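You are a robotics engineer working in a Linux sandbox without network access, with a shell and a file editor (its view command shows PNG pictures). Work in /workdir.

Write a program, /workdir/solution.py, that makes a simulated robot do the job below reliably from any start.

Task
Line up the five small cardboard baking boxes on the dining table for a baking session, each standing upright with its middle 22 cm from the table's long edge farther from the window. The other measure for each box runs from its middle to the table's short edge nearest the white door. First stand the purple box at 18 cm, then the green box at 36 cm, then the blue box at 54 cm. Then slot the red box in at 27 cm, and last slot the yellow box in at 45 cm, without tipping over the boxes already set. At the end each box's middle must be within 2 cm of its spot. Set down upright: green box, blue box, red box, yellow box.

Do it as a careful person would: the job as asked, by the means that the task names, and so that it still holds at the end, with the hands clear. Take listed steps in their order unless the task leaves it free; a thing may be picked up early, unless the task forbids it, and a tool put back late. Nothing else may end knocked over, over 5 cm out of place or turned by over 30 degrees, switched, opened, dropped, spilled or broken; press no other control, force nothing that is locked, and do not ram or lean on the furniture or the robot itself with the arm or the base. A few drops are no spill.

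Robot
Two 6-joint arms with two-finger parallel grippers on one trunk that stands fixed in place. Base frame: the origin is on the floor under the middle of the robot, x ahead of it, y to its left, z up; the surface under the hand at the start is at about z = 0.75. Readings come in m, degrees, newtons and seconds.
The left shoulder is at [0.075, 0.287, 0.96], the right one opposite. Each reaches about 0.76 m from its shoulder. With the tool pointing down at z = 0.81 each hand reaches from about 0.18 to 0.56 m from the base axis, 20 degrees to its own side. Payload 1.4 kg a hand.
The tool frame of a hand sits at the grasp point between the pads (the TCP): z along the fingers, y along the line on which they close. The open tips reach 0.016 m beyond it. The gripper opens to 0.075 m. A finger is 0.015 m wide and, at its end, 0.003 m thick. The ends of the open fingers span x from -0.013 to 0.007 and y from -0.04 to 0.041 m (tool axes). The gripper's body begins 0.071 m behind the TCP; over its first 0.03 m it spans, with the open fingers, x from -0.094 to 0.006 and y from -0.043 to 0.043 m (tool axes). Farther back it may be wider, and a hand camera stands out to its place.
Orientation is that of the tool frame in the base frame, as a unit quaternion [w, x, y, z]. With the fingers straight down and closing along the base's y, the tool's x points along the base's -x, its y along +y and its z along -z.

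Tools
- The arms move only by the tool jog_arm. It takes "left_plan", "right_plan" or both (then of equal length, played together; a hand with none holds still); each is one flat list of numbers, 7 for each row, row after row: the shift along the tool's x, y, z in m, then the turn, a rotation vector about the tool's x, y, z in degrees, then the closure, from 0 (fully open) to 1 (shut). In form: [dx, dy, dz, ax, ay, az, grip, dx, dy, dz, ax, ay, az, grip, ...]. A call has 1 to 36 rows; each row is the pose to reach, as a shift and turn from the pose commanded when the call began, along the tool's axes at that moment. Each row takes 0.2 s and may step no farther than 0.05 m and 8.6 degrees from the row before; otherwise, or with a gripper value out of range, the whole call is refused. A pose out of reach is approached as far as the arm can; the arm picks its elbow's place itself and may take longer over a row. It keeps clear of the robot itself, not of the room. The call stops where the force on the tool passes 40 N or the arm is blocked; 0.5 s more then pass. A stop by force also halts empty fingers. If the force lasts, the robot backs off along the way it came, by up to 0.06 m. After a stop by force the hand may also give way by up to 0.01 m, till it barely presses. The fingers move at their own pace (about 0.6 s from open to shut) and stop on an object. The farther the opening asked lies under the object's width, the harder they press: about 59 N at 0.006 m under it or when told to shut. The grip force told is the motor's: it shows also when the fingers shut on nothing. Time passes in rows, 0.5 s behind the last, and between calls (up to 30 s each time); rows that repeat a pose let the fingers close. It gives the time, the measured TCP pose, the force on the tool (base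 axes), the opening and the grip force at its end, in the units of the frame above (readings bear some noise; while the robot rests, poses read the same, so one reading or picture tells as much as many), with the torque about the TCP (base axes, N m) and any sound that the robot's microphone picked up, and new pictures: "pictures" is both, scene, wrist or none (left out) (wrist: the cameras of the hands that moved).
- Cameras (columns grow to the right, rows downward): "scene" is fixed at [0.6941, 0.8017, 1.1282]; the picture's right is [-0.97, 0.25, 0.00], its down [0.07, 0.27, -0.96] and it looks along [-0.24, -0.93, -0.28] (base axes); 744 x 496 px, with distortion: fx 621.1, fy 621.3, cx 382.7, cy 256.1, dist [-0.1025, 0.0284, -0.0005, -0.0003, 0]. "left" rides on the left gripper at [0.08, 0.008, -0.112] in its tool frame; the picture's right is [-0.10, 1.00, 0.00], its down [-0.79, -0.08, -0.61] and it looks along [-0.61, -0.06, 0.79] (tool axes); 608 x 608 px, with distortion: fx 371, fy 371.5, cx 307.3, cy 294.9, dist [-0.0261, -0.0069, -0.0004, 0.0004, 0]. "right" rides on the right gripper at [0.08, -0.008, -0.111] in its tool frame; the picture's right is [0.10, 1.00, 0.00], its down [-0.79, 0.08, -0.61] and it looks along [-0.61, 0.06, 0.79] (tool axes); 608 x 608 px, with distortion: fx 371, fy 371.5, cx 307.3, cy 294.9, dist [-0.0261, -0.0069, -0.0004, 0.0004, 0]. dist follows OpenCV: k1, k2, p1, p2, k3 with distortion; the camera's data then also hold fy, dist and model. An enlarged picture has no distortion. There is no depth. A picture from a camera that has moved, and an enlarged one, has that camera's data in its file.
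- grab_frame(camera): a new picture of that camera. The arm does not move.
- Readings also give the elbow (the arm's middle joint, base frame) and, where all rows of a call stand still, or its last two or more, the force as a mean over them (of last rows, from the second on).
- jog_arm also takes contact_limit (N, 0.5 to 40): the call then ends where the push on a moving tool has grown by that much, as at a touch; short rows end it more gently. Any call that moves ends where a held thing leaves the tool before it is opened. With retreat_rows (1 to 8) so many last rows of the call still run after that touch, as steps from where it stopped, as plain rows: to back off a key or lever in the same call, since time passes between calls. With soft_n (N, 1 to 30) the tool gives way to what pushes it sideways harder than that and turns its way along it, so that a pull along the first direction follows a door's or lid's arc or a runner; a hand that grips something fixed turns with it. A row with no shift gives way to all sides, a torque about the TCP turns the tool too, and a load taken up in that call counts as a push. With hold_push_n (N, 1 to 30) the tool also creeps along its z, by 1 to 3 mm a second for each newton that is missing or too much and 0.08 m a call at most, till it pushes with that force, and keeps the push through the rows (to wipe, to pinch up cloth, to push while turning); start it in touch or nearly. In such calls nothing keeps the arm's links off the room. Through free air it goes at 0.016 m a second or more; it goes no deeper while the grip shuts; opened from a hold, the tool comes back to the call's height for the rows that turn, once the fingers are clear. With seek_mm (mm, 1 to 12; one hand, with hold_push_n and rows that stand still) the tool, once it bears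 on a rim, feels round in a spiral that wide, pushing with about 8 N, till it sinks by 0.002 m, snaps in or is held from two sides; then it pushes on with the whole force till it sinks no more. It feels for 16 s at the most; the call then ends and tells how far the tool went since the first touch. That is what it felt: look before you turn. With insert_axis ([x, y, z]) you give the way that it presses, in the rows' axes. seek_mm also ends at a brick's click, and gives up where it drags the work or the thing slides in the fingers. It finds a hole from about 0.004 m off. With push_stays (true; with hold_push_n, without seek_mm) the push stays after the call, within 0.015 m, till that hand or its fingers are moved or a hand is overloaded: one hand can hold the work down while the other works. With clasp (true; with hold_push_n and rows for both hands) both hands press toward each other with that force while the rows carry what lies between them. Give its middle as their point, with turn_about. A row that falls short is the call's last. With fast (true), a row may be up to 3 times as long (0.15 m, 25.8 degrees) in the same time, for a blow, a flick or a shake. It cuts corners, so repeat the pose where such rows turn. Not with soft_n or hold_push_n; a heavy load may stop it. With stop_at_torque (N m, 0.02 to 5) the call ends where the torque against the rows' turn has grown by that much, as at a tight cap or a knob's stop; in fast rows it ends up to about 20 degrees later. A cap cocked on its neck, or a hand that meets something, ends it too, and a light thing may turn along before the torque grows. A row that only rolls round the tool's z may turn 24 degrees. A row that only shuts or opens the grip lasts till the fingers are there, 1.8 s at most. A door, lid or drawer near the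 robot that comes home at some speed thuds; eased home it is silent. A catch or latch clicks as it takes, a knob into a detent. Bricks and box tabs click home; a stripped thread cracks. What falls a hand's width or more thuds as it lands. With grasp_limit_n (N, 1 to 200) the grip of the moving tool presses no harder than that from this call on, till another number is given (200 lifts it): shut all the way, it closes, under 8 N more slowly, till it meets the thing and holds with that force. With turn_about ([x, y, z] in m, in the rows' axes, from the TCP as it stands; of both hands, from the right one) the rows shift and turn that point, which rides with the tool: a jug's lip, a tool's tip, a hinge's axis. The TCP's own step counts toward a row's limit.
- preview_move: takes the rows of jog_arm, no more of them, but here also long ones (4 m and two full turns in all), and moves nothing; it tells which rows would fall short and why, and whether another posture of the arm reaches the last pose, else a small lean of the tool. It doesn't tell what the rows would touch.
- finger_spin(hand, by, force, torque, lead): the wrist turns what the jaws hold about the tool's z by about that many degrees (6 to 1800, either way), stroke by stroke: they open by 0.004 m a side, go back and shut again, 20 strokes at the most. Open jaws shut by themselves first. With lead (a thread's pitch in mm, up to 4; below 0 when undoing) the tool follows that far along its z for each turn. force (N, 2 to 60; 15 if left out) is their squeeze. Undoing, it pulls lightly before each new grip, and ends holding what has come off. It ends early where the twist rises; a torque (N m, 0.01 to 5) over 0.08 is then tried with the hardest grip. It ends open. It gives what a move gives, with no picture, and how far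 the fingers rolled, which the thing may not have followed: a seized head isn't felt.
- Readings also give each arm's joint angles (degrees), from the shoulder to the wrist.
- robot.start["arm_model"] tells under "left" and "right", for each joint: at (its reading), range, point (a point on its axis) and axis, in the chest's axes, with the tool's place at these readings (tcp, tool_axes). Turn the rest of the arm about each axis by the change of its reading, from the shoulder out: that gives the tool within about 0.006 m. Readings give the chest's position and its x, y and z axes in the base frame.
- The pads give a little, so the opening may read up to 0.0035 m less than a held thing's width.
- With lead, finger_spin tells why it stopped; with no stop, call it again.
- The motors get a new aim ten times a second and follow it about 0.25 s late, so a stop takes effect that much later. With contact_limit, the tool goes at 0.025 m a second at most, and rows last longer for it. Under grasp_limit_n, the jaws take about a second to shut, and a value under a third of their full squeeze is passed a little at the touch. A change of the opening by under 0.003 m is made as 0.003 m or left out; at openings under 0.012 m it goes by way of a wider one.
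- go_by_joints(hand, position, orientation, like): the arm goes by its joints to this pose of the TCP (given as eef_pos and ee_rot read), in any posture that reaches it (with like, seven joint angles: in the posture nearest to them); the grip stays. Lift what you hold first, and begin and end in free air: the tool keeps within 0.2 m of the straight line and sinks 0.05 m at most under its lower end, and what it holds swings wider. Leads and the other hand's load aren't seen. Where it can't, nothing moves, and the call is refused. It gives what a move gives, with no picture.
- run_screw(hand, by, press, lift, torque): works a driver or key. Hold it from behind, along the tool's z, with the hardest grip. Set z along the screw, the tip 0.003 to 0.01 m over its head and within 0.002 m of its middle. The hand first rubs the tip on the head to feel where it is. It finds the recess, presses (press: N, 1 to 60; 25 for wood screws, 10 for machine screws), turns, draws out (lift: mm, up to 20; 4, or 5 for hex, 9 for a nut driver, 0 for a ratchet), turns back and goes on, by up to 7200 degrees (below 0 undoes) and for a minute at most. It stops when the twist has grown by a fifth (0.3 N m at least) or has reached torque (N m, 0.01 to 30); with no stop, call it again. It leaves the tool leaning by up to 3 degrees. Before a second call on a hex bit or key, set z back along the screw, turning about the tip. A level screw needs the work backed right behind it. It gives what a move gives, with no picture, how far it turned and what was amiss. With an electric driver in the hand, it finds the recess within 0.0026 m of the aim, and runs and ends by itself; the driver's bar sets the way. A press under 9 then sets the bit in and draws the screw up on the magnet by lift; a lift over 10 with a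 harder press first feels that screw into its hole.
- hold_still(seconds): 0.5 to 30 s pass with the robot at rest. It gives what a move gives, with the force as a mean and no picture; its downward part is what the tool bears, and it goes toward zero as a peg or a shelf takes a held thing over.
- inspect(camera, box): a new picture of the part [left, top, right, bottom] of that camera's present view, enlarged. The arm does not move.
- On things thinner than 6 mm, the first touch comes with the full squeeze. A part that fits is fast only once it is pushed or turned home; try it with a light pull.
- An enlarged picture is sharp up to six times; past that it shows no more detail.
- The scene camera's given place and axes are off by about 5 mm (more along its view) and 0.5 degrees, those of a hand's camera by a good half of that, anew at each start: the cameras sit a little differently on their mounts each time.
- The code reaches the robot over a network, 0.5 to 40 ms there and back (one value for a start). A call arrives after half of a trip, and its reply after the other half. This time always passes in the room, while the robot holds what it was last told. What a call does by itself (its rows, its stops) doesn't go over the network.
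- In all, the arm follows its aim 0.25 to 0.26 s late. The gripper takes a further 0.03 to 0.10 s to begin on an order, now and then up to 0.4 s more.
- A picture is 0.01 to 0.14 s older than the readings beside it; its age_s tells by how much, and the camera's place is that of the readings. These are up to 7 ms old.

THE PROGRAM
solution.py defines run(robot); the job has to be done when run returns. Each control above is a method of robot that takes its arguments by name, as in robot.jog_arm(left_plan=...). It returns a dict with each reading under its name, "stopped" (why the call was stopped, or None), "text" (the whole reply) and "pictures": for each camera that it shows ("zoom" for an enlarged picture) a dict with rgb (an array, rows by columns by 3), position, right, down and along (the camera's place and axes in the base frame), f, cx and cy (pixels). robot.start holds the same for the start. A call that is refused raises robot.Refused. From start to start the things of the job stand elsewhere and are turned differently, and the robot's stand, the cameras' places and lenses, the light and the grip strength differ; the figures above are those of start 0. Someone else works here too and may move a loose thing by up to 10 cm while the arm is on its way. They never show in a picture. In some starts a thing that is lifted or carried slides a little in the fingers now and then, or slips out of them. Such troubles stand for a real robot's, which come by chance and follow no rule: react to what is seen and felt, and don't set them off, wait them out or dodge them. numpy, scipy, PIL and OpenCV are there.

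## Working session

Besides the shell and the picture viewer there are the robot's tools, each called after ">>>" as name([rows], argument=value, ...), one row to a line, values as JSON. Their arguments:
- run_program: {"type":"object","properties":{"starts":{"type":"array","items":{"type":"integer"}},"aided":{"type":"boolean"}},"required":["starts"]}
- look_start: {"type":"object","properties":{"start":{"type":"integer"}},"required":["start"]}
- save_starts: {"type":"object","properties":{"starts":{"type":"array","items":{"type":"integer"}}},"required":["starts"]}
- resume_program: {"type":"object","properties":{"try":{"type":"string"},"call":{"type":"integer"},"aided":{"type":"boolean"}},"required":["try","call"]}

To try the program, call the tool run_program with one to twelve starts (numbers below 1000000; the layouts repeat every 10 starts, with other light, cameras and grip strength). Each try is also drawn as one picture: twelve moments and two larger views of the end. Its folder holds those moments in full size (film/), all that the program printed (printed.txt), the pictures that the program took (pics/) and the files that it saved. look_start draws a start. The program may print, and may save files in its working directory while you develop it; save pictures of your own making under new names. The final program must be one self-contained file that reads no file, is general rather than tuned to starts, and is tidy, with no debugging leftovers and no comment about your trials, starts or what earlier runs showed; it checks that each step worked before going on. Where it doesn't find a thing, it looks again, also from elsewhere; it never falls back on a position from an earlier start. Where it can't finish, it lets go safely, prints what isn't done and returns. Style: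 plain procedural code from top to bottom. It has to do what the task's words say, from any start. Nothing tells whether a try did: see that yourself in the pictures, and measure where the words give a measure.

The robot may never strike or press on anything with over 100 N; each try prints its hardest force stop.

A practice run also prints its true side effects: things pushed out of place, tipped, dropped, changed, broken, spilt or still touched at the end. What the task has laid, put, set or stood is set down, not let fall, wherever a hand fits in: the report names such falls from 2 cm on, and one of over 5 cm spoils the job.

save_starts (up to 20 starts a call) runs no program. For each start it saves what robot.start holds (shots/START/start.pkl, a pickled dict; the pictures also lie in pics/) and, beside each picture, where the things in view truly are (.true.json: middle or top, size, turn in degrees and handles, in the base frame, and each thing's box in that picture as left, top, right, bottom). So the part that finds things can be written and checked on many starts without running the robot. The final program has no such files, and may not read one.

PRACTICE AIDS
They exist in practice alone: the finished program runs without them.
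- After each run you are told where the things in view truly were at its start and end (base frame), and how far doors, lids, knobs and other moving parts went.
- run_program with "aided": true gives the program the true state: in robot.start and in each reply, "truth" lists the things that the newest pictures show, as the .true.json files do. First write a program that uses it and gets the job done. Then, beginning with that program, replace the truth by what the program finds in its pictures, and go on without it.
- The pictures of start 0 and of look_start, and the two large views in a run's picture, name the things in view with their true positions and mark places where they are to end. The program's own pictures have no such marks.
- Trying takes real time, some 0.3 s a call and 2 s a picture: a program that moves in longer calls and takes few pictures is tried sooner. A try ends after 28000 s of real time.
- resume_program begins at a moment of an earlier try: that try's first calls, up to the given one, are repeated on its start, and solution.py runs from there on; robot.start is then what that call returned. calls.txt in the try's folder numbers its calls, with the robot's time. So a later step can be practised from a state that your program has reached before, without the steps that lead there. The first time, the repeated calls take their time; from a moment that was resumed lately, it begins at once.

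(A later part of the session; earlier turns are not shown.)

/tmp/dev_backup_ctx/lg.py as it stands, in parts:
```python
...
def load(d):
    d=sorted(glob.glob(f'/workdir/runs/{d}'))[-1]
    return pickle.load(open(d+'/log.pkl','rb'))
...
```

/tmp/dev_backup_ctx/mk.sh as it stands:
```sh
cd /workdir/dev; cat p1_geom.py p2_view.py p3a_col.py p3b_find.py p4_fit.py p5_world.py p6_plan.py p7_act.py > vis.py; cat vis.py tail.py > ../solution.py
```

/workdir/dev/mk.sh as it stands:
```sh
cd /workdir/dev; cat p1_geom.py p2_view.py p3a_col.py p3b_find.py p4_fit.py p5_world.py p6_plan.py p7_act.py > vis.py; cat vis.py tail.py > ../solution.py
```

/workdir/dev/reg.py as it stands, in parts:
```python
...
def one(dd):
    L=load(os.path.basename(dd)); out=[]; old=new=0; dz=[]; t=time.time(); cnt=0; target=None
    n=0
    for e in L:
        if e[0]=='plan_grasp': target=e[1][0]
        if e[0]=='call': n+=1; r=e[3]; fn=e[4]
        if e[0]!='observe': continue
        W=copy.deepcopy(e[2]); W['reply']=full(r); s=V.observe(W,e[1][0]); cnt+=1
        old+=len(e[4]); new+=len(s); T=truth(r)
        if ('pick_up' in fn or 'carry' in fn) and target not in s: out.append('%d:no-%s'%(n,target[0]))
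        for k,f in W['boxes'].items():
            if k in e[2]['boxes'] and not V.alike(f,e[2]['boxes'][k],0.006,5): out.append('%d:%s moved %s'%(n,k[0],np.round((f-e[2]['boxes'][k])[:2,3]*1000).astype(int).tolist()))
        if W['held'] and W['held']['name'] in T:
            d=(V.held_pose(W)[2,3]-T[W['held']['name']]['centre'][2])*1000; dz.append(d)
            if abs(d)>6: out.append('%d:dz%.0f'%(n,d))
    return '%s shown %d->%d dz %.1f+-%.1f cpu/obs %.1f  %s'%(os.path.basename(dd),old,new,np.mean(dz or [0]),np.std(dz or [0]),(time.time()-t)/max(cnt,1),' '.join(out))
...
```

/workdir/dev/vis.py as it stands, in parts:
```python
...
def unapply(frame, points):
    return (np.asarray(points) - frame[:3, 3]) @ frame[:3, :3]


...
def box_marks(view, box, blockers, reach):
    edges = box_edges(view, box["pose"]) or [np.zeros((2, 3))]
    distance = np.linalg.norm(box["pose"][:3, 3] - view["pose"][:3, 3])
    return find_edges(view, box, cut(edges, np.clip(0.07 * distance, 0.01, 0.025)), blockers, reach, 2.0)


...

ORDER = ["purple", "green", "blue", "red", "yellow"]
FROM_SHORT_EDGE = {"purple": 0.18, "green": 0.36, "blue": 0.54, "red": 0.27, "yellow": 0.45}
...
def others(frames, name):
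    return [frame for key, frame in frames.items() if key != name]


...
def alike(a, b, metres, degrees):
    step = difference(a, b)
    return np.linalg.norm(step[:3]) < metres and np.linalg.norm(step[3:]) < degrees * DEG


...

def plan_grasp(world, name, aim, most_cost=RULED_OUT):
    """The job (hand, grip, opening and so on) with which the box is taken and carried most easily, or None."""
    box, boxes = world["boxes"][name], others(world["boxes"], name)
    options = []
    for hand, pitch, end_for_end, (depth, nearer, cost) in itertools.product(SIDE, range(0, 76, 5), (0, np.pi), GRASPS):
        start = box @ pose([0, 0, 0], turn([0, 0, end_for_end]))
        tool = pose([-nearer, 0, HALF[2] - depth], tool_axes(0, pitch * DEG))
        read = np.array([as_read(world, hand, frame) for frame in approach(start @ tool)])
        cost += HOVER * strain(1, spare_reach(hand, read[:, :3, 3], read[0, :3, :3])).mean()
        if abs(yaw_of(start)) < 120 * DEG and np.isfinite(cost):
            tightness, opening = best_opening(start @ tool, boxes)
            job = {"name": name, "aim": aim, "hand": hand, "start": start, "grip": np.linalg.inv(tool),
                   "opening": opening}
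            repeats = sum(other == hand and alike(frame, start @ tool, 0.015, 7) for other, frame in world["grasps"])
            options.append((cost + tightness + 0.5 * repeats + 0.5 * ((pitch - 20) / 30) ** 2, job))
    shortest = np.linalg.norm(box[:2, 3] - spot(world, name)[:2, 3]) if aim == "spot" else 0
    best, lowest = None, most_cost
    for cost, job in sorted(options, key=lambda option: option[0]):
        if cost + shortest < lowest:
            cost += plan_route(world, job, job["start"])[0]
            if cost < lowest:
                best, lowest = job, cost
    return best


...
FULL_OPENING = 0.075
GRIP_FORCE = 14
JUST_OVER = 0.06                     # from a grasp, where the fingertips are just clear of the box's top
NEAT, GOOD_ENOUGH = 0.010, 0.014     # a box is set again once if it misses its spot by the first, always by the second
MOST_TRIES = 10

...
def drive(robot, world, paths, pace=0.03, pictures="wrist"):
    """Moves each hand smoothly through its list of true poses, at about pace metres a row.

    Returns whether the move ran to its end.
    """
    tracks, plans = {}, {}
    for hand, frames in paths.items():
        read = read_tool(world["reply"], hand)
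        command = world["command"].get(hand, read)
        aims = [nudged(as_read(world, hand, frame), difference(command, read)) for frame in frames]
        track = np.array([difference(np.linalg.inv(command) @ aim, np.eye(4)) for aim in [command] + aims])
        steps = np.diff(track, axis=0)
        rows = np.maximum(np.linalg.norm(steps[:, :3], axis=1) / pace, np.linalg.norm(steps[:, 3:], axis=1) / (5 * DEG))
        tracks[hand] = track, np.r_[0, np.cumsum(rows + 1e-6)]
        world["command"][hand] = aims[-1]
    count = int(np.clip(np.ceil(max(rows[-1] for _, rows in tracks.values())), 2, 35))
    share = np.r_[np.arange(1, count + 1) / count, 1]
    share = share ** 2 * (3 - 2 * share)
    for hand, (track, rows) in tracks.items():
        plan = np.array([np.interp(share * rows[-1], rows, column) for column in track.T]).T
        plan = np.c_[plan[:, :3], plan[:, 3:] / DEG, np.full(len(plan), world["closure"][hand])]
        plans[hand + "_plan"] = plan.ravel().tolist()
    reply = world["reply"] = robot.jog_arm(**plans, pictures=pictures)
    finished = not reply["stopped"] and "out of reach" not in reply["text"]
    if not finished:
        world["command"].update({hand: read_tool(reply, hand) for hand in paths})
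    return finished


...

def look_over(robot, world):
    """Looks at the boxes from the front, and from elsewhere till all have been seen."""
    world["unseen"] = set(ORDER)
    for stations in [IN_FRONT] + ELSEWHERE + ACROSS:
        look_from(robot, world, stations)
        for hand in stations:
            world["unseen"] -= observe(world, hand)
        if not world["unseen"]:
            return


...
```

>>> run_program(starts=[100,101,102,103,104,105,106,107,108,109])

```text
start 100: the program ran to its end; ended at 285 s after 83 calls; force stops 0; side effects: none; picture: runs/014_start100/film.png
truly, at the start (base frame, m): sultanas box middle [0.504, -0.1, 0.815], turned 180.0 degrees; dining table top [0.595, -0.325, 0.75], turned 90.0 degrees; ground almonds box middle [0.586, -0.177, 0.815], turned 180.0 degrees; marzipan box middle [0.7, -0.232, 0.815], turned -180.0 degrees; cake cases box middle [0.591, 0.189, 0.815], turned 180.0 degrees; strawberry jelly box middle [0.604, 0.077, 0.815], turned 180.0 degrees
truly, at the end (base frame, m): sultanas box middle [0.44, 0.122, 0.815], turned -180.0 degrees; dining table top [0.595, -0.325, 0.75], turned 90.0 degrees; ground almonds box middle [0.439, -0.06, 0.815], turned 179.0 degrees; marzipan box middle [0.439, -0.238, 0.815], turned 179.0 degrees; cake cases box middle [0.438, 0.031, 0.815], turned 180.0 degrees; strawberry jelly box middle [0.434, -0.149, 0.815], turned 180.0 degrees; yellow napkin middle [0.4, -0.651, 0.751], its own corners [[0.554, -0.775, 0.751], [0.524, -0.497, 0.75], [0.246, -0.527, 0.75], [0.275, -0.802, 0.75]], 100% lying open
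Done: all five boxes stand at their spots.

start 101: the program ran to its end; ended at 272 s after 82 calls; force stops 0; side effects: none; picture: runs/014_start101/film.png
truly, at the start (base frame, m): sultanas box middle [0.673, 0.094, 0.815], turned 180.0 degrees; dining table top [0.595, -0.225, 0.75], turned 90.0 degrees; ground almonds box middle [0.543, -0.069, 0.815], turned 180.0 degrees; marzipan box middle [0.512, -0.204, 0.815], turned -180.0 degrees; cake cases box middle [0.667, 0.277, 0.815], turned 180.0 degrees; strawberry jelly box middle [0.662, 0.16, 0.815], turned 180.0 degrees
truly, at the end (base frame, m): sultanas box middle [0.44, 0.221, 0.815], turned 180.0 degrees; dining table top [0.595, -0.225, 0.75], turned 90.0 degrees; ground almonds box middle [0.441, 0.044, 0.815], turned -180.0 degrees; marzipan box middle [0.437, -0.139, 0.815], turned -180.0 degrees; cake cases box middle [0.44, 0.13, 0.815], turned -180.0 degrees; strawberry jelly box middle [0.436, -0.048, 0.815], turned -180.0 degrees; yellow napkin middle [0.4, -0.551, 0.751], its own corners [[0.554, -0.675, 0.751], [0.524, -0.397, 0.75], [0.246, -0.427, 0.75], [0.275, -0.702, 0.75]], 100% lying open; green breakfast mug middle [0.62, -0.411, 0.796], turned 90.0 degrees
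Done: all five boxes stand at their spots.

start 102: the program ran to its end; ended at 231 s after 73 calls; force stops 0; side effects: none; picture: runs/014_start102/film.png
truly, at the start (base frame, m): sultanas box middle [0.613, -0.05, 0.815], turned -180.0 degrees; dining table top [0.495, -0.275, 0.75], turned 90.0 degrees; ground almonds box middle [0.446, -0.131, 0.815], turned -180.0 degrees; marzipan box middle [0.465, -0.307, 0.815], turned -180.0 degrees; cake cases box middle [0.524, 0.107, 0.815], turned -180.0 degrees; strawberry jelly box middle [0.517, 0.044, 0.815], turned -180.0 degrees; green breakfast mug middle [0.52, -0.461, 0.796], turned 90.0 degrees
truly, at the end (base frame, m): sultanas box middle [0.341, 0.173, 0.815], turned 180.0 degrees; dining table top [0.495, -0.275, 0.75], turned 90.0 degrees; ground almonds box middle [0.34, -0.005, 0.815], turned -180.0 degrees; marzipan box middle [0.346, -0.187, 0.815], turned -180.0 degrees; cake cases box middle [0.338, 0.079, 0.815], turned -180.0 degrees; strawberry jelly box middle [0.337, -0.101, 0.815], turned 180.0 degrees; yellow napkin middle [0.3, -0.601, 0.751], its own corners [[0.454, -0.725, 0.751], [0.424, -0.447, 0.75], [0.146, -0.477, 0.75], [0.176, -0.751, 0.75]], 100% lying open; green breakfast mug middle [0.52, -0.461, 0.796], turned 90.0 degrees
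truly, parts that move: black pepper lid turns from 0 (shut) to 115 (open) degrees: -0 at the start, -0 to -0 on the way, -0 at the end
Done: all five boxes stand at their spots.

start 103: the program ran to its end; ended at 283 s after 86 calls; force stops 0; side effects: none; picture: runs/014_start103/film.png
truly, at the start (base frame, m): sultanas box middle [0.513, -0.04, 0.815], turned 180.0 degrees; dining table top [0.545, -0.325, 0.75], turned 90.0 degrees; ground almonds box middle [0.479, -0.274, 0.815], turned 180.0 degrees; marzipan box middle [0.457, -0.36, 0.815], turned -180.0 degrees; cake cases box middle [0.534, 0.167, 0.815], turned 180.0 degrees; strawberry jelly box middle [0.622, 0.045, 0.815], turned 180.0 degrees; green breakfast mug middle [0.57, -0.511, 0.796], turned 90.0 degrees
truly, at the end (base frame, m): sultanas box middle [0.391, 0.121, 0.815], turned 180.0 degrees; dining table top [0.545, -0.325, 0.75], turned 90.0 degrees; ground almonds box middle [0.393, -0.056, 0.815], turned -179.0 degrees; marzipan box middle [0.39, -0.24, 0.815], turned -180.0 degrees; cake cases box middle [0.388, 0.031, 0.815], turned 180.0 degrees; strawberry jelly box middle [0.39, -0.15, 0.815], turned -179.0 degrees; yellow napkin middle [0.35, -0.651, 0.751], its own corners [[0.504, -0.775, 0.751], [0.474, -0.497, 0.75], [0.196, -0.527, 0.75], [0.225, -0.802, 0.75]], 100% lying open; green breakfast mug middle [0.57, -0.511, 0.796], turned 90.0 degrees
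truly, parts that move: black pepper lid turns from 0 (shut) to 115 (open) degrees: -0 at the start, -0 to -0 on the way, -0 at the end; table salt lid turns from 0 (shut) to 115 (open) degrees: -0 at the start, -0 to -0 on the way, -0 at the end
Done: all five boxes stand at their spots.

start 104: the program ran to its end; ended at 232 s after 74 calls; force stops 0; side effects: none; picture: runs/014_start104/film.png
truly, at the start (base frame, m): sultanas box middle [0.502, 0.047, 0.815], turned 180.0 degrees; dining table top [0.545, -0.225, 0.75], turned 90.0 degrees; ground almonds box middle [0.505, -0.167, 0.815], turned 180.0 degrees; marzipan box middle [0.414, -0.224, 0.815], turned -180.0 degrees; cake cases box middle [0.55, 0.214, 0.815], turned 180.0 degrees; strawberry jelly box middle [0.628, 0.136, 0.815], turned 180.0 degrees; green breakfast mug middle [0.57, -0.411, 0.796], turned 90.0 degrees
truly, at the end (base frame, m): sultanas box middle [0.391, 0.219, 0.815], turned -180.0 degrees; dining table top [0.545, -0.225, 0.75], turned 90.0 degrees; ground almonds box middle [0.392, 0.041, 0.815], turned -180.0 degrees; marzipan box middle [0.392, -0.135, 0.815], turned -180.0 degrees; cake cases box middle [0.389, 0.131, 0.815], turned -180.0 degrees; strawberry jelly box middle [0.389, -0.048, 0.815], turned 180.0 degrees; yellow napkin middle [0.35, -0.551, 0.751], its own corners [[0.504, -0.675, 0.751], [0.474, -0.397, 0.75], [0.196, -0.427, 0.75], [0.225, -0.702, 0.75]], 100% lying open; green breakfast mug middle [0.57, -0.411, 0.796], turned 90.0 degrees
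Done: all five boxes stand at their spots.

start 105: the program ran to its end; ended at 274 s after 79 calls; force stops 0; side effects: none; picture: runs/014_start105/film.png
truly, at the start (base frame, m): sultanas box middle [0.587, -0.066, 0.815], turned 180.0 degrees; ground almonds box middle [0.698, -0.105, 0.815], turned 180.0 degrees; marzipan box middle [0.524, -0.249, 0.815], turned -180.0 degrees; cake cases box middle [0.552, 0.173, 0.815], turned 180.0 degrees; strawberry jelly box middle [0.638, 0.099, 0.815], turned 180.0 degrees; green breakfast mug middle [0.62, -0.461, 0.796], turned 90.0 degrees
truly, at the end (base frame, m): sultanas box middle [0.451, 0.17, 0.815], turned -180.0 degrees; dining table top [0.595, -0.275, 0.75], turned 90.0 degrees; ground almonds box middle [0.45, -0.002, 0.815], turned 180.0 degrees; marzipan box middle [0.447, -0.189, 0.815], turned -180.0 degrees; cake cases box middle [0.442, 0.079, 0.815], turned 180.0 degrees; strawberry jelly box middle [0.441, -0.098, 0.815], turned -180.0 degrees; yellow napkin middle [0.4, -0.601, 0.751], its own corners [[0.554, -0.725, 0.751], [0.524, -0.447, 0.75], [0.246, -0.477, 0.75], [0.275, -0.752, 0.75]], 100% lying open; green breakfast mug middle [0.62, -0.461, 0.796], turned 90.0 degrees
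Done: all five boxes stand at their spots.

start 106: the program ran to its end; ended at 295 s after 91 calls; force stops 0; side effects: none; picture: runs/014_start106/film.png
truly, at the start (base frame, m): sultanas box middle [0.518, -0.081, 0.815], turned 180.0 degrees; dining table top [0.545, -0.275, 0.75], turned 90.0 degrees; ground almonds box middle [0.51, -0.186, 0.815], turned 180.0 degrees; marzipan box middle [0.435, -0.251, 0.815], turned -180.0 degrees; cake cases box middle [0.554, 0.235, 0.815], turned 180.0 degrees; strawberry jelly box middle [0.497, 0.061, 0.815], turned 180.0 degrees
truly, at the end (base frame, m): sultanas box middle [0.396, 0.169, 0.815], turned -179.0 degrees; dining table top [0.545, -0.275, 0.75], turned 90.0 degrees; ground almonds box middle [0.393, -0.007, 0.815], turned -180.0 degrees; marzipan box middle [0.394, -0.193, 0.815], turned 180.0 degrees; cake cases box middle [0.393, 0.078, 0.815], turned 179.0 degrees; strawberry jelly box middle [0.391, -0.1, 0.815], turned -180.0 degrees; yellow napkin middle [0.35, -0.601, 0.751], its own corners [[0.504, -0.725, 0.751], [0.474, -0.447, 0.75], [0.196, -0.477, 0.75], [0.225, -0.752, 0.75]], 100% lying open; green breakfast mug middle [0.57, -0.461, 0.796], turned 90.0 degrees
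Done: all five boxes stand at their spots.

start 107: the program ran to its end; ended at 260 s after 76 calls; force stops 0; side effects: none; picture: runs/014_start107/film.png
truly, at the start (base frame, m): sultanas box middle [0.579, 0.086, 0.815], turned -180.0 degrees; dining table top [0.545, -0.225, 0.75], turned 90.0 degrees; ground almonds box middle [0.528, -0.102, 0.815], turned -180.0 degrees; marzipan box middle [0.634, -0.219, 0.815], turned -180.0 degrees; cake cases box middle [0.58, 0.323, 0.815], turned -180.0 degrees; strawberry jelly box middle [0.579, 0.148, 0.815], turned -180.0 degrees
truly, at the end (base frame, m): sultanas box middle [0.396, 0.218, 0.815], turned -180.0 degrees; dining table top [0.545, -0.225, 0.75], turned 90.0 degrees; ground almonds box middle [0.39, 0.041, 0.815], turned 180.0 degrees; marzipan box middle [0.39, -0.138, 0.815], turned -179.0 degrees; cake cases box middle [0.388, 0.131, 0.815], turned -180.0 degrees; strawberry jelly box middle [0.387, -0.049, 0.815], turned -179.0 degrees; yellow napkin middle [0.35, -0.551, 0.751], its own corners [[0.504, -0.675, 0.751], [0.474, -0.397, 0.75], [0.196, -0.427, 0.75], [0.226, -0.701, 0.75]], 100% lying open; green breakfast mug middle [0.57, -0.411, 0.796], turned 90.0 degrees
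truly, parts that move: black pepper lid turns from 0 (shut) to 115 (open) degrees: -0 at the start, -0 to -0 on the way, -0 at the end; table salt lid turns from 0 (shut) to 115 (open) degrees: -0 at the start, -0 to -0 on the way, -0 at the end
Done: all five boxes stand at their spots.

start 108: the program ran to its end; ended at 280 s after 86 calls; force stops 0; side effects: none; picture: runs/014_start108/film.png
truly, at the start (base frame, m): sultanas box middle [0.539, -0.051, 0.815], turned 180.0 degrees; dining table top [0.595, -0.275, 0.75], turned 90.0 degrees; ground almonds box middle [0.652, -0.093, 0.815], turned 180.0 degrees; marzipan box middle [0.568, -0.299, 0.815], turned -180.0 degrees; cake cases box middle [0.631, 0.282, 0.815], turned 180.0 degrees; strawberry jelly box middle [0.629, 0.137, 0.815], turned 180.0 degrees
truly, at the end (base frame, m): sultanas box middle [0.443, 0.171, 0.815], turned -179.0 degrees; dining table top [0.595, -0.275, 0.75], turned 90.0 degrees; ground almonds box middle [0.438, -0.01, 0.815], turned 179.0 degrees; marzipan box middle [0.44, -0.186, 0.815], turned 179.0 degrees; cake cases box middle [0.439, 0.082, 0.815], turned 180.0 degrees; strawberry jelly box middle [0.433, -0.1, 0.815], turned 180.0 degrees; yellow napkin middle [0.4, -0.601, 0.751], its own corners [[0.554, -0.725, 0.751], [0.524, -0.447, 0.75], [0.246, -0.477, 0.75], [0.275, -0.752, 0.75]], 100% lying open; green breakfast mug middle [0.62, -0.461, 0.796], turned 90.0 degrees
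truly, parts that move: black pepper lid turns from 0 (shut) to 115 (open) degrees: -0 at the start, -0 to -0 on the way, -0 at the end; table salt lid turns from 0 (shut) to 115 (open) degrees: -0 at the start, -0 to -0 on the way, -0 at the end
Done: all five boxes stand at their spots.

start 109: the program ran to its end; ended at 265 s after 79 calls; force stops 0; side effects: none; picture: runs/014_start109/film.png
truly, at the start (base frame, m): sultanas box middle [0.526, -0.053, 0.815], turned 180.0 degrees; dining table top [0.545, -0.275, 0.75], turned 90.0 degrees; ground almonds box middle [0.592, -0.147, 0.815], turned 180.0 degrees; marzipan box middle [0.563, -0.36, 0.815], turned -180.0 degrees; cake cases box middle [0.665, 0.196, 0.815], turned 180.0 degrees; strawberry jelly box middle [0.609, 0.054, 0.815], turned 180.0 degrees; green breakfast mug middle [0.57, -0.461, 0.796], turned 90.0 degrees; yellow napkin middle [0.35, -0.601, 0.751], its own corners [[0.504, -0.725, 0.751], [0.474, -0.447, 0.75], [0.196, -0.477, 0.75], [0.225, -0.752, 0.75]], 100% lying open
truly, at the end (base frame, m): sultanas box middle [0.392, 0.173, 0.815], turned -180.0 degrees; dining table top [0.545, -0.275, 0.75], turned 90.0 degrees; ground almonds box middle [0.389, -0.008, 0.815], turned 180.0 degrees; marzipan box middle [0.394, -0.187, 0.815], turned 179.0 degrees; cake cases box middle [0.388, 0.079, 0.815], turned 179.0 degrees; strawberry jelly box middle [0.387, -0.099, 0.815], turned 180.0 degrees; yellow napkin middle [0.35, -0.601, 0.751], its own corners [[0.504, -0.725, 0.751], [0.474, -0.447, 0.75], [0.196, -0.477, 0.75], [0.225, -0.752, 0.75]], 100% lying open; green breakfast mug middle [0.57, -0.461, 0.796], turned 90.0 degrees
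truly, parts that move: black pepper lid turns from 0 (shut) to 115 (open) degrees: -0 at the start, -0 to -0 on the way, -0 at the end; table salt lid turns from 0 (shut) to 115 (open) degrees: -0 at the start, -0 to -0 on the way, -0 at the end
Done: all five boxes stand at their spots.
```

View /workdir/runs/014_start105/film.png

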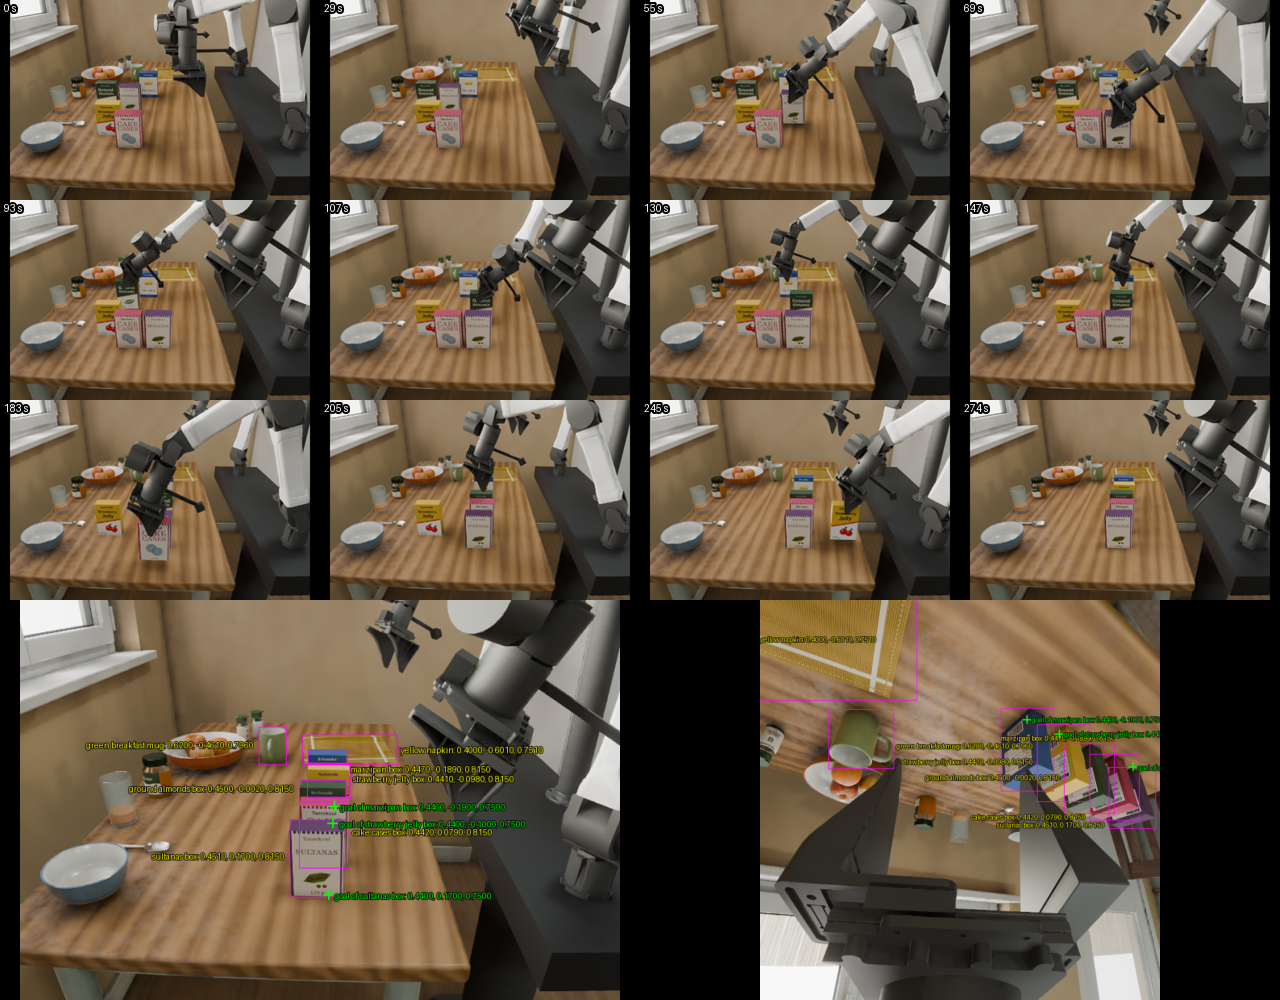

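```bash
cd /workdir/dev; export OMP_NUM_THREADS=1 OPENBLAS_NUM_THREADS=1; ls ../runs/014_start105; cat > t20.py <<'EOF'
"""unaided logs: jobs, stops, slides, boxes seen moved, seen misses"""
from lg import *
import sys,os
for d in sorted(sum([glob.glob('/workdir/runs/'+a) for a in sys.argv[1:]],[])):
    L=load(os.path.basename(d)); s=int(d.split('start')[1]); ev=[]; jobs=[]; n=0; last=None; sv=0; lo=0
    for e in L:
        if e[0]=='call':
            n+=1; r=e[3]; fn=e[4]; sv+='survey' in fn; lo+='look_over' in fn
            if r['stopped']: ev.append('%d:STOP %s'%(n,r['stopped'][:60]))
            if 'out of reach' in r['text']: ev.append('%d:reach'%n)
            if 'thud' in r['text']: ev.append('%d:thud'%n)
            if 'pick_up' in fn and last: jobs.append(last); last=None
        if e[0]=='plan_grasp' and e[4]: last=e[4]['name'][0]+e[4]['hand'][0].upper()+(e[4]['aim'][0] if e[4]['aim']!='spot' else '')
        if e[0]=='observe':
            b,a=e[2],e[3]; W=a
            for k in a['boxes']:
                if k in b['boxes'] and not V.alike(a['boxes'][k],b['boxes'][k],0.005,4): ev.append('%d:%s moved %s'%(n,k,np.round((a['boxes'][k]-b['boxes'][k])[:2,3]*1000).astype(int).tolist()))
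            if a['held']:
                g=np.linalg.norm((a['held']['grip']-b['held']['grip'])[:3,3])
                if g>.007: ev.append('%d:slide%.0f'%(n,g*1000))
    me=[np.round(1000*(V.unapply(W['table'],W['boxes'][k][:3,3])[:2]-[.22,-V.FROM_SHORT_EDGE[k]])).astype(int).tolist() for k in V.ORDER]
    print(s,'sv',sv,'looks',lo,' '.join(jobs),str(me).replace(' ',''),' '.join(ev))
EOF
python t20.py '014_*'
```

```text
calls.txt
film
film.png
log.pkl
pics
printed.txt
solution.py
100 sv 3 looks 6 pR gR bR rL yL [[3,1],[2,-2],[2,0],[1,0],[-2,-1]] 
101 sv 3 looks 6 pL gR bR rL yL [[1,2],[3,3],[-1,-1],[2,-1],[-2,1]] 69:slide7
102 sv 3 looks 6 pR gR bR rL yL [[1,2],[0,4],[4,2],[-1,-2],[-3,-2]] 
103 sv 3 looks 6 pR gR bR rL yL [[0,1],[2,3],[-2,-1],[-2,0],[-1,-1]] 67:slide8
104 sv 3 looks 6 pL gR bR rL yL [[2,-2],[2,0],[3,3],[-1,0],[0,0]] 
105 sv 3 looks 6 pL gR bR rL yL [[8,0],[7,7],[4,0],[-1,-2],[-2,1]] 64:slide8 66:slide7
106 sv 3 looks 7 pR pL gR bR rL yL [[4,-1],[2,2],[2,-4],[1,-2],[-1,-1]] 
107 sv 3 looks 6 pL gR bR rL yL [[6,-3],[1,0],[0,1],[-2,1],[-3,0]] 
108 sv 3 looks 6 pL gR bR rL yL [[5,0],[1,-1],[3,3],[2,0],[-4,-2]] 
109 sv 3 looks 6 pL gR bR rL yL [[3,3],[0,1],[5,2],[-1,-2],[-2,0]] 
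```

```bash
cd /workdir/dev; export OMP_NUM_THREADS=1 OPENBLAS_NUM_THREADS=1; python rep.py 014_start106 4 26 | cut -c1-150; python rep.py 014_start105 9 19 | cut -c1-150; sed -n '/^def move_held/,$p' p7_act.py
```

```text
4 look_over t24 |pgbry do[1 1 -0] |pgbry do[1 -1 -0]
== purple right p40 off0 o75 cpu1.9
5 hover_ove t29 |pgy do[3 -0 -5]
6 hover_ove t31 r[500 -77 925] e[2 4 5] F[-1, 0, 2] w75 |pgy do[-0 2 -0]
7 reach_rou t34 r[522 -83 864] e[2 -1 0] F[0, 1, 2] w75 |pgy do[0 0 0]
8 set_finge t37 r[522 -82 863] e[0 1 -2] F[-2, -1, 1] w39
9 carry t39 r[511 -86 867] e[-10 -5 -26] F[4, 2, -4] w39 |pgy do[-0 -1 -2] dg[-3 -6 -0 -0.8]
10 carry t41 r[522 -76 893] e[0 -3 1] F[3, 1, -3] w39 |pgy do[1 -0 1] dg[0 0 0 0.1]
11 carry t44 r[424 -55 896] e[2 1 3] F[4, 3, -1] w39 |pgy do[1 -2 1] dg[0 0 1 -0.1]
12 carry t49 r[355 33 895] e[2 -0 5] F[-3, -6, -3] w39 |pgr do[2 -2 -0] dg[-0 -0 -0 0.0]
13 carry t53 r[357 134 889] e[2 1 2] F[-2, -6, -2] w39 |pr do[0 -2 -1] dg[-0 0 -0 0.0] cpu1.7
14 carry t56 r[376 166 889] e[-2 2 1] F[-5, -8, -3] w39 |py do[-2 2 -1] dg[0 -0 0 -0.0] cpu1.5
15 set_down t60 r[377 166 867] e[1 -0 5] F[1, 2, 1] w39 |py do[-1 0 -1] dg[-0 0 0 0.0]
16 set_finge t62 r[378 166 868] e[1 1 1] F[-3, -4, 0] w75
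17 withdraw t64 r[347 167 956] e[3 0 -6] F[0, -2, -2] w75
18 look_over t68 |pgbry do[0 1 -0] |pgbry do[-4 5 9]
== purple left p20 off0 o75 cpu0.6
19 hover_ove t71 |pry do[0 0 -0]
20 hover_ove t73 l[370 160 912] e[1 -0 0] F[-1, -1, 2] w75 |pry do[0 1 0]
21 reach_rou t76 l[379 159 852] e[0 -1 -1] F[0, -1, 2] w75 |p do[-0 0 0]
22 set_finge t80 l[379 159 852] e[0 -0 -0] F[0, -1, 3] w39
23 carry t82 l[372 162 868] e[-7 4 -13] F[0, -1, -4] w39 |py do[-0 1 -1] dg[-1 1 1 0.6]
24 carry t84 l[379 158 882] e[-0 1 -0] F[0, 1, -4] w39 |py do[1 1 0] dg[0 -0 -0 -0.0]
25 carry t86 l[391 170 884] e[-1 -1 6] F[-2, 1, -2] w39 |py do[-1 -2 1] dg[-0 0 -0 -0.0]
26 set_down t89 l[396 171 854] e[4 -1 4] F[-2, 0, -1] w39 |py do[-0 1 0] dg[0 -0 0 0.1]
9 carry t50 l[583 -72 889] e[-4 4 -8] F[-8, 7, -3] w39 |py do[0 1 -1] dg[-4 1 -3 0.2]
10 carry t55 l[481 20 878] e[-2 0 -15] F[3, -4, -2] w39 |pg do[-5 -0 2] dg[1 0 0 -0.4]
11 carry t60 l[420 120 893] e[-1 -0 -1] F[2, -3, -2] w39 |pg do[0 -1 1] dg[-0 -0 0 -0.1]
12 carry t64 l[447 170 889] e[-4 0 2] F[-4, 0, -2] w39 |pg do[-0 -2 1] dg[0 -0 -0 0.0]
13 set_down t67 l[454 166 864] e[6 -2 6] F[-1, 2, 2] w39 |pg do[1 2 -0] dg[0 -0 -0 0.5]
14 set_finge t69 l[457 164 868] e[4 -2 3] F[2, 0, 1] w75
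15 withdraw t71 l[415 165 952] e[-0 0 -6] F[1, 0, -2] w75
16 look_over t73 |pby do[-1 2 6] |pgbr do[-2 -1 -0]
== yellow left p35 off12 o75 cpu0.5
== green right p55 off0 o75 cpu0.4
17 hover_ove t78 |g do[2 -5 -3]
18 hover_ove t80 r[675 -106 910] e[1 -2 1] F[0, 0, 0] w75 |g do[-1 0 0]
19 reach_rou t83 r[703 -105 857] e[1 0 2] F[-6, -2, 0] w75 |g do[1 -0 0]
def move_held(robot, world, frames, pace):
    """Takes the held box through these poses and looks at it. Returns whether it is still in the fingers."""
    held = world["held"]
    if not drive(robot, world, {held["hand"]: [frame @ np.linalg.inv(held["grip"]) for frame in frames]}, pace):
        held["hindered"] += 1
    if not grips_box(world, held["hand"]):
        return False
    observe(world, held["hand"])
    return True


def set_down(robot, world, place):
    """Lowers the held box till it is seen to stand on the table, or sinks no further."""
    for _ in range(4):
        before = held_pose(world)[2, 3]
        if not move_held(robot, world, [raised(place, -0.003)], 0.006):
            return
        if not place[2, 3] + 0.003 < held_pose(world)[2, 3] < before - 0.002:
            return


def carry(robot, world):
    """Carries the held box in short stages, planning anew after each, and stands it on the table.

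    If the box has slid far down in the fingers or the arm is hindered, it is set down early for a new grasp.
    """
    held = world["held"]
    place = on_table(held_pose(world))
    for _ in range(3):
        if not move_held(robot, world, [raised(place, LIFTS[1] + 0.004)], 0.008):
            return
        if held_pose(world)[2, 3] > place[2, 3] + LIFTS[1] - 0.007:
            break
    for stages in range(24):
        route = plan_route(world, held, held_pose(world))[1]
        depth = HALF[2] - np.linalg.inv(held["grip"])[2, 3]
        if (depth < 0.006 and len(route) > 8) or held["hindered"] >= 2 or stages > 18:
            held["aim"] = "down"
            route = plan_route(world, held, held_pose(world))[1]
        place = route[-1]
        stage = [frame for frame in route[1:] if frame[2, 3] > place[2, 3] + 0.01][:10]
        if len(route) <= 3 or not stage:
            break
        if not move_held(robot, world, stage, 0.011):
            return
    for _ in range(2):
        if np.linalg.norm(held_pose(world)[:2, 3] - place[:2, 3]) < 0.005:
            break
        if not move_held(robot, world, [raised(place, LIFTS[1])], 0.008):
            return
    set_down(robot, world, place)


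def let_go(robot, world):
    """Opens the fingers and draws them back from the box."""
    name, hand = world["held"]["name"], world["held"]["hand"]
    opening = max(best_opening(hand_pose(world, hand), list(world["boxes"].values()))[1], 0.057)
    world["boxes"][name] = on_table(held_pose(world))
    world["held"] = None
    set_fingers(robot, world, hand, opening)
    withdraw(robot, world, hand)


# ---------------------------------------------------------------- the job

def line_up(robot, world):
    """Does the job. Returns None, or what kept it from finishing."""
    survey(robot, world)
    if world["table"] is None:
        return "the table's edges were not found"
    tries, allowed = dict.fromkeys(ORDER, 0), dict.fromkeys(ORDER, NEAT)
    while True:
        look_over(robot, world)
        waiting = [key for key in ORDER if miss(world, key) > allowed[key]]
        if not waiting:
            return None
        name = waiting[0]
        allowed.update({key: GOOD_ENOUGH for key in ORDER[:ORDER.index(name) + 1] if miss(world, key) < GOOD_ENOUGH})
        tries[name] += 1
        if name in world["unseen"]:
            return f"the {name} box was not found standing on the table"
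        if tries[name] > MOST_TRIES:
            return f"the {name} box did not come to its spot in {MOST_TRIES} tries"
        job = next_job(world, name)
        if job is None and miss(world, name) > GOOD_ENOUGH:
            return f"no safe way was found to take the {name} box to its spot"
        if job and pick_up(robot, world, job):
            carry(robot, world)
            let_go(robot, world)


def run(robot):
    world = new_world(robot.start)
    try:
        problem = line_up(robot, world)
    except robot.Refused as refusal:
        problem = f"a move was refused ({refusal})"
    if world["held"]:
        set_down(robot, world, on_table(held_pose(world)))
        let_go(robot, world)
    for stations in (IN_FRONT, PARKED):
        drive(robot, world, {hand: [frame] for hand, frame in stations.items()}, pictures="none")
    left = [name for name in ORDER if name in world["unseen"] or miss(world, name) > GOOD_ENOUGH]
    if left:
        print(f"Not done: {problem or 'the last check failed'}. Not seen standing at their spots: {', '.join(left)}.")
    else:
        print("Done: all five boxes stand at their spots.")
```

```bash
cd /workdir/dev; python - <<'EOF'
s=open('p5_world.py').read()
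a='ORDER = ["purple"'
s=s.replace(a,'''# The robot stands at the long edge farther from the window; the short edge by the white door is on its left.
'''+a)
open('p5_world.py','w').write(s)
s=open('p7_act.py').read()
s=s.replace('''GRIP_FORCE = 14
JUST_OVER = 0.06                     # from a grasp, where the fingertips are just clear of the box's top
NEAT, GOOD_ENOUGH = 0.010, 0.014     # a box is set again once if it misses its spot by the first, always by the second
''','''GRIP_FORCE = 14         # N: holds a box without crushing it
JUST_OVER = 0.06        # this far before a grasp, the fingertips are just clear of the box's top
NEAT = 0.010            # a box that misses its spot by more is set once again
GOOD_ENOUGH = 0.014     # a box that misses it by more does not count as set
''')
open('p7_act.py','w').write(s)
EOF
sh mk.sh; cp vis.py ../solution.py; cd ..; python -c "import solution"; wc solution.py; grep -n -i -E 'open\(|pickle|debug|trial|start[0-9]|print\(' solution.py; awk 'length>120' solution.py; sed -n 1,32p solution.py; rm -rf __pycache__
```

```text
 1211  7641 59846 solution.py
560:        trial = dict(view, pose=start)
562:            marks = [box_marks(trial, {"pose": frame}, others(frames, name), reach) for name, frame in frames.items()]
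563:            adjust(marks, [trial], 0.55 * reach - 0.65, 2)
564:        fits.append((sum(map(agreement, marks)) / (sum(each["tried"] for each in marks) + 4), trial["pose"]))
1209:        print(f"Not done: {problem or 'the last check failed'}. Not seen standing at their spots: {', '.join(left)}.")
1211:        print("Done: all five boxes stand at their spots.")
"""Lines up five baking boxes on the dining table.

The hand cameras map the table's corner and the boxes: a box is found by its colour and then measured by its edges.
The same edges show where a hand truly is, which the soft joints' readings do not, so every approach, carry and
set-down is steered by pictures. After each move the robot looks over all boxes and decides what to move next.
"""
import itertools

import cv2
import numpy as np
from scipy.sparse import coo_matrix
from scipy.sparse.csgraph import dijkstra
from scipy.spatial.transform import Rotation

HALF = np.array([0.045, 0.02, 0.065])   # half a box: width, thickness, height
FOLD = 0.00025                          # a box's folded edges show this far inside its sharp outline
TABLE_Z = 0.75
STANDING_Z = TABLE_Z + HALF[2]
ROUNDING = 0.002                        # the table's rounded rim shows this far inside and below its sharp edge
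PLATFORM = np.array([0.015, 0.0, 0.83])  # the slab that carries the arms; it may overhang the table's edge
PLATFORM_HALF = np.array([0.15, 0.43, 0.03])
SIDE = {"left": 1.0, "right": -1.0}
CORNERS = np.array(list(itertools.product((-1, 1), repeat=3))) * HALF
DEG = np.pi / 180


# ---------------------------------------------------------------- poses (4 x 4 matrices)

def pose(position, rotation=np.eye(3)):
    result = np.eye(4)
    result[:3, :3] = rotation
    result[:3, 3] = position
```

```bash
cd /workdir/dev; sed -i 's/\btrial\b/candidate/g' p5_world.py; python - <<'EOF'
s=open('p5_world.py').read()
a='''            marks = [box_marks(candidate, {"pose": frame}, others(frames, name), reach) for name, frame in frames.items()]
'''
assert a in s
s=s.replace(a,'''            marks = [box_marks(candidate, {"pose": frames[name]}, others(frames, name), reach) for name in frames]
''')
open('p5_world.py','w').write(s)
EOF
sh mk.sh; cp vis.py ../solution.py; cd ..; awk 'length>120' solution.py; sed -n '/^def align/,/^def find_corner/p' solution.py; python -B -c "import solution"; md5sum solution.py
```

```text
def align(view, frames):
    """Moves a view to where the boxes' edges fit its picture best. Returns whether they fit well there."""
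    fits = []
    turns = turn(np.random.default_rng(0).normal(0, 2.2 * DEG, (70, 3)))
    for start in [view["pose"]] + [view["prior"] @ pose([0, 0, 0], each) for each in turns]:
        candidate = dict(view, pose=start)
        for reach in (8, 5, 3, 3):
            marks = [box_marks(candidate, {"pose": frames[name]}, others(frames, name), reach) for name in frames]
            adjust(marks, [candidate], 0.55 * reach - 0.65, 2)
        fits.append((sum(map(agreement, marks)) / (sum(each["tried"] for each in marks) + 4), candidate["pose"]))
        if fits[-1][0] > 0.84:
            break
    share, view["pose"] = max(fits, key=lambda fit: fit[0])
    return share > 0.72


def find_corner(views, blockers):
4845a2f0afe284e3fbbb7d65dc06eea2  solution.py
```

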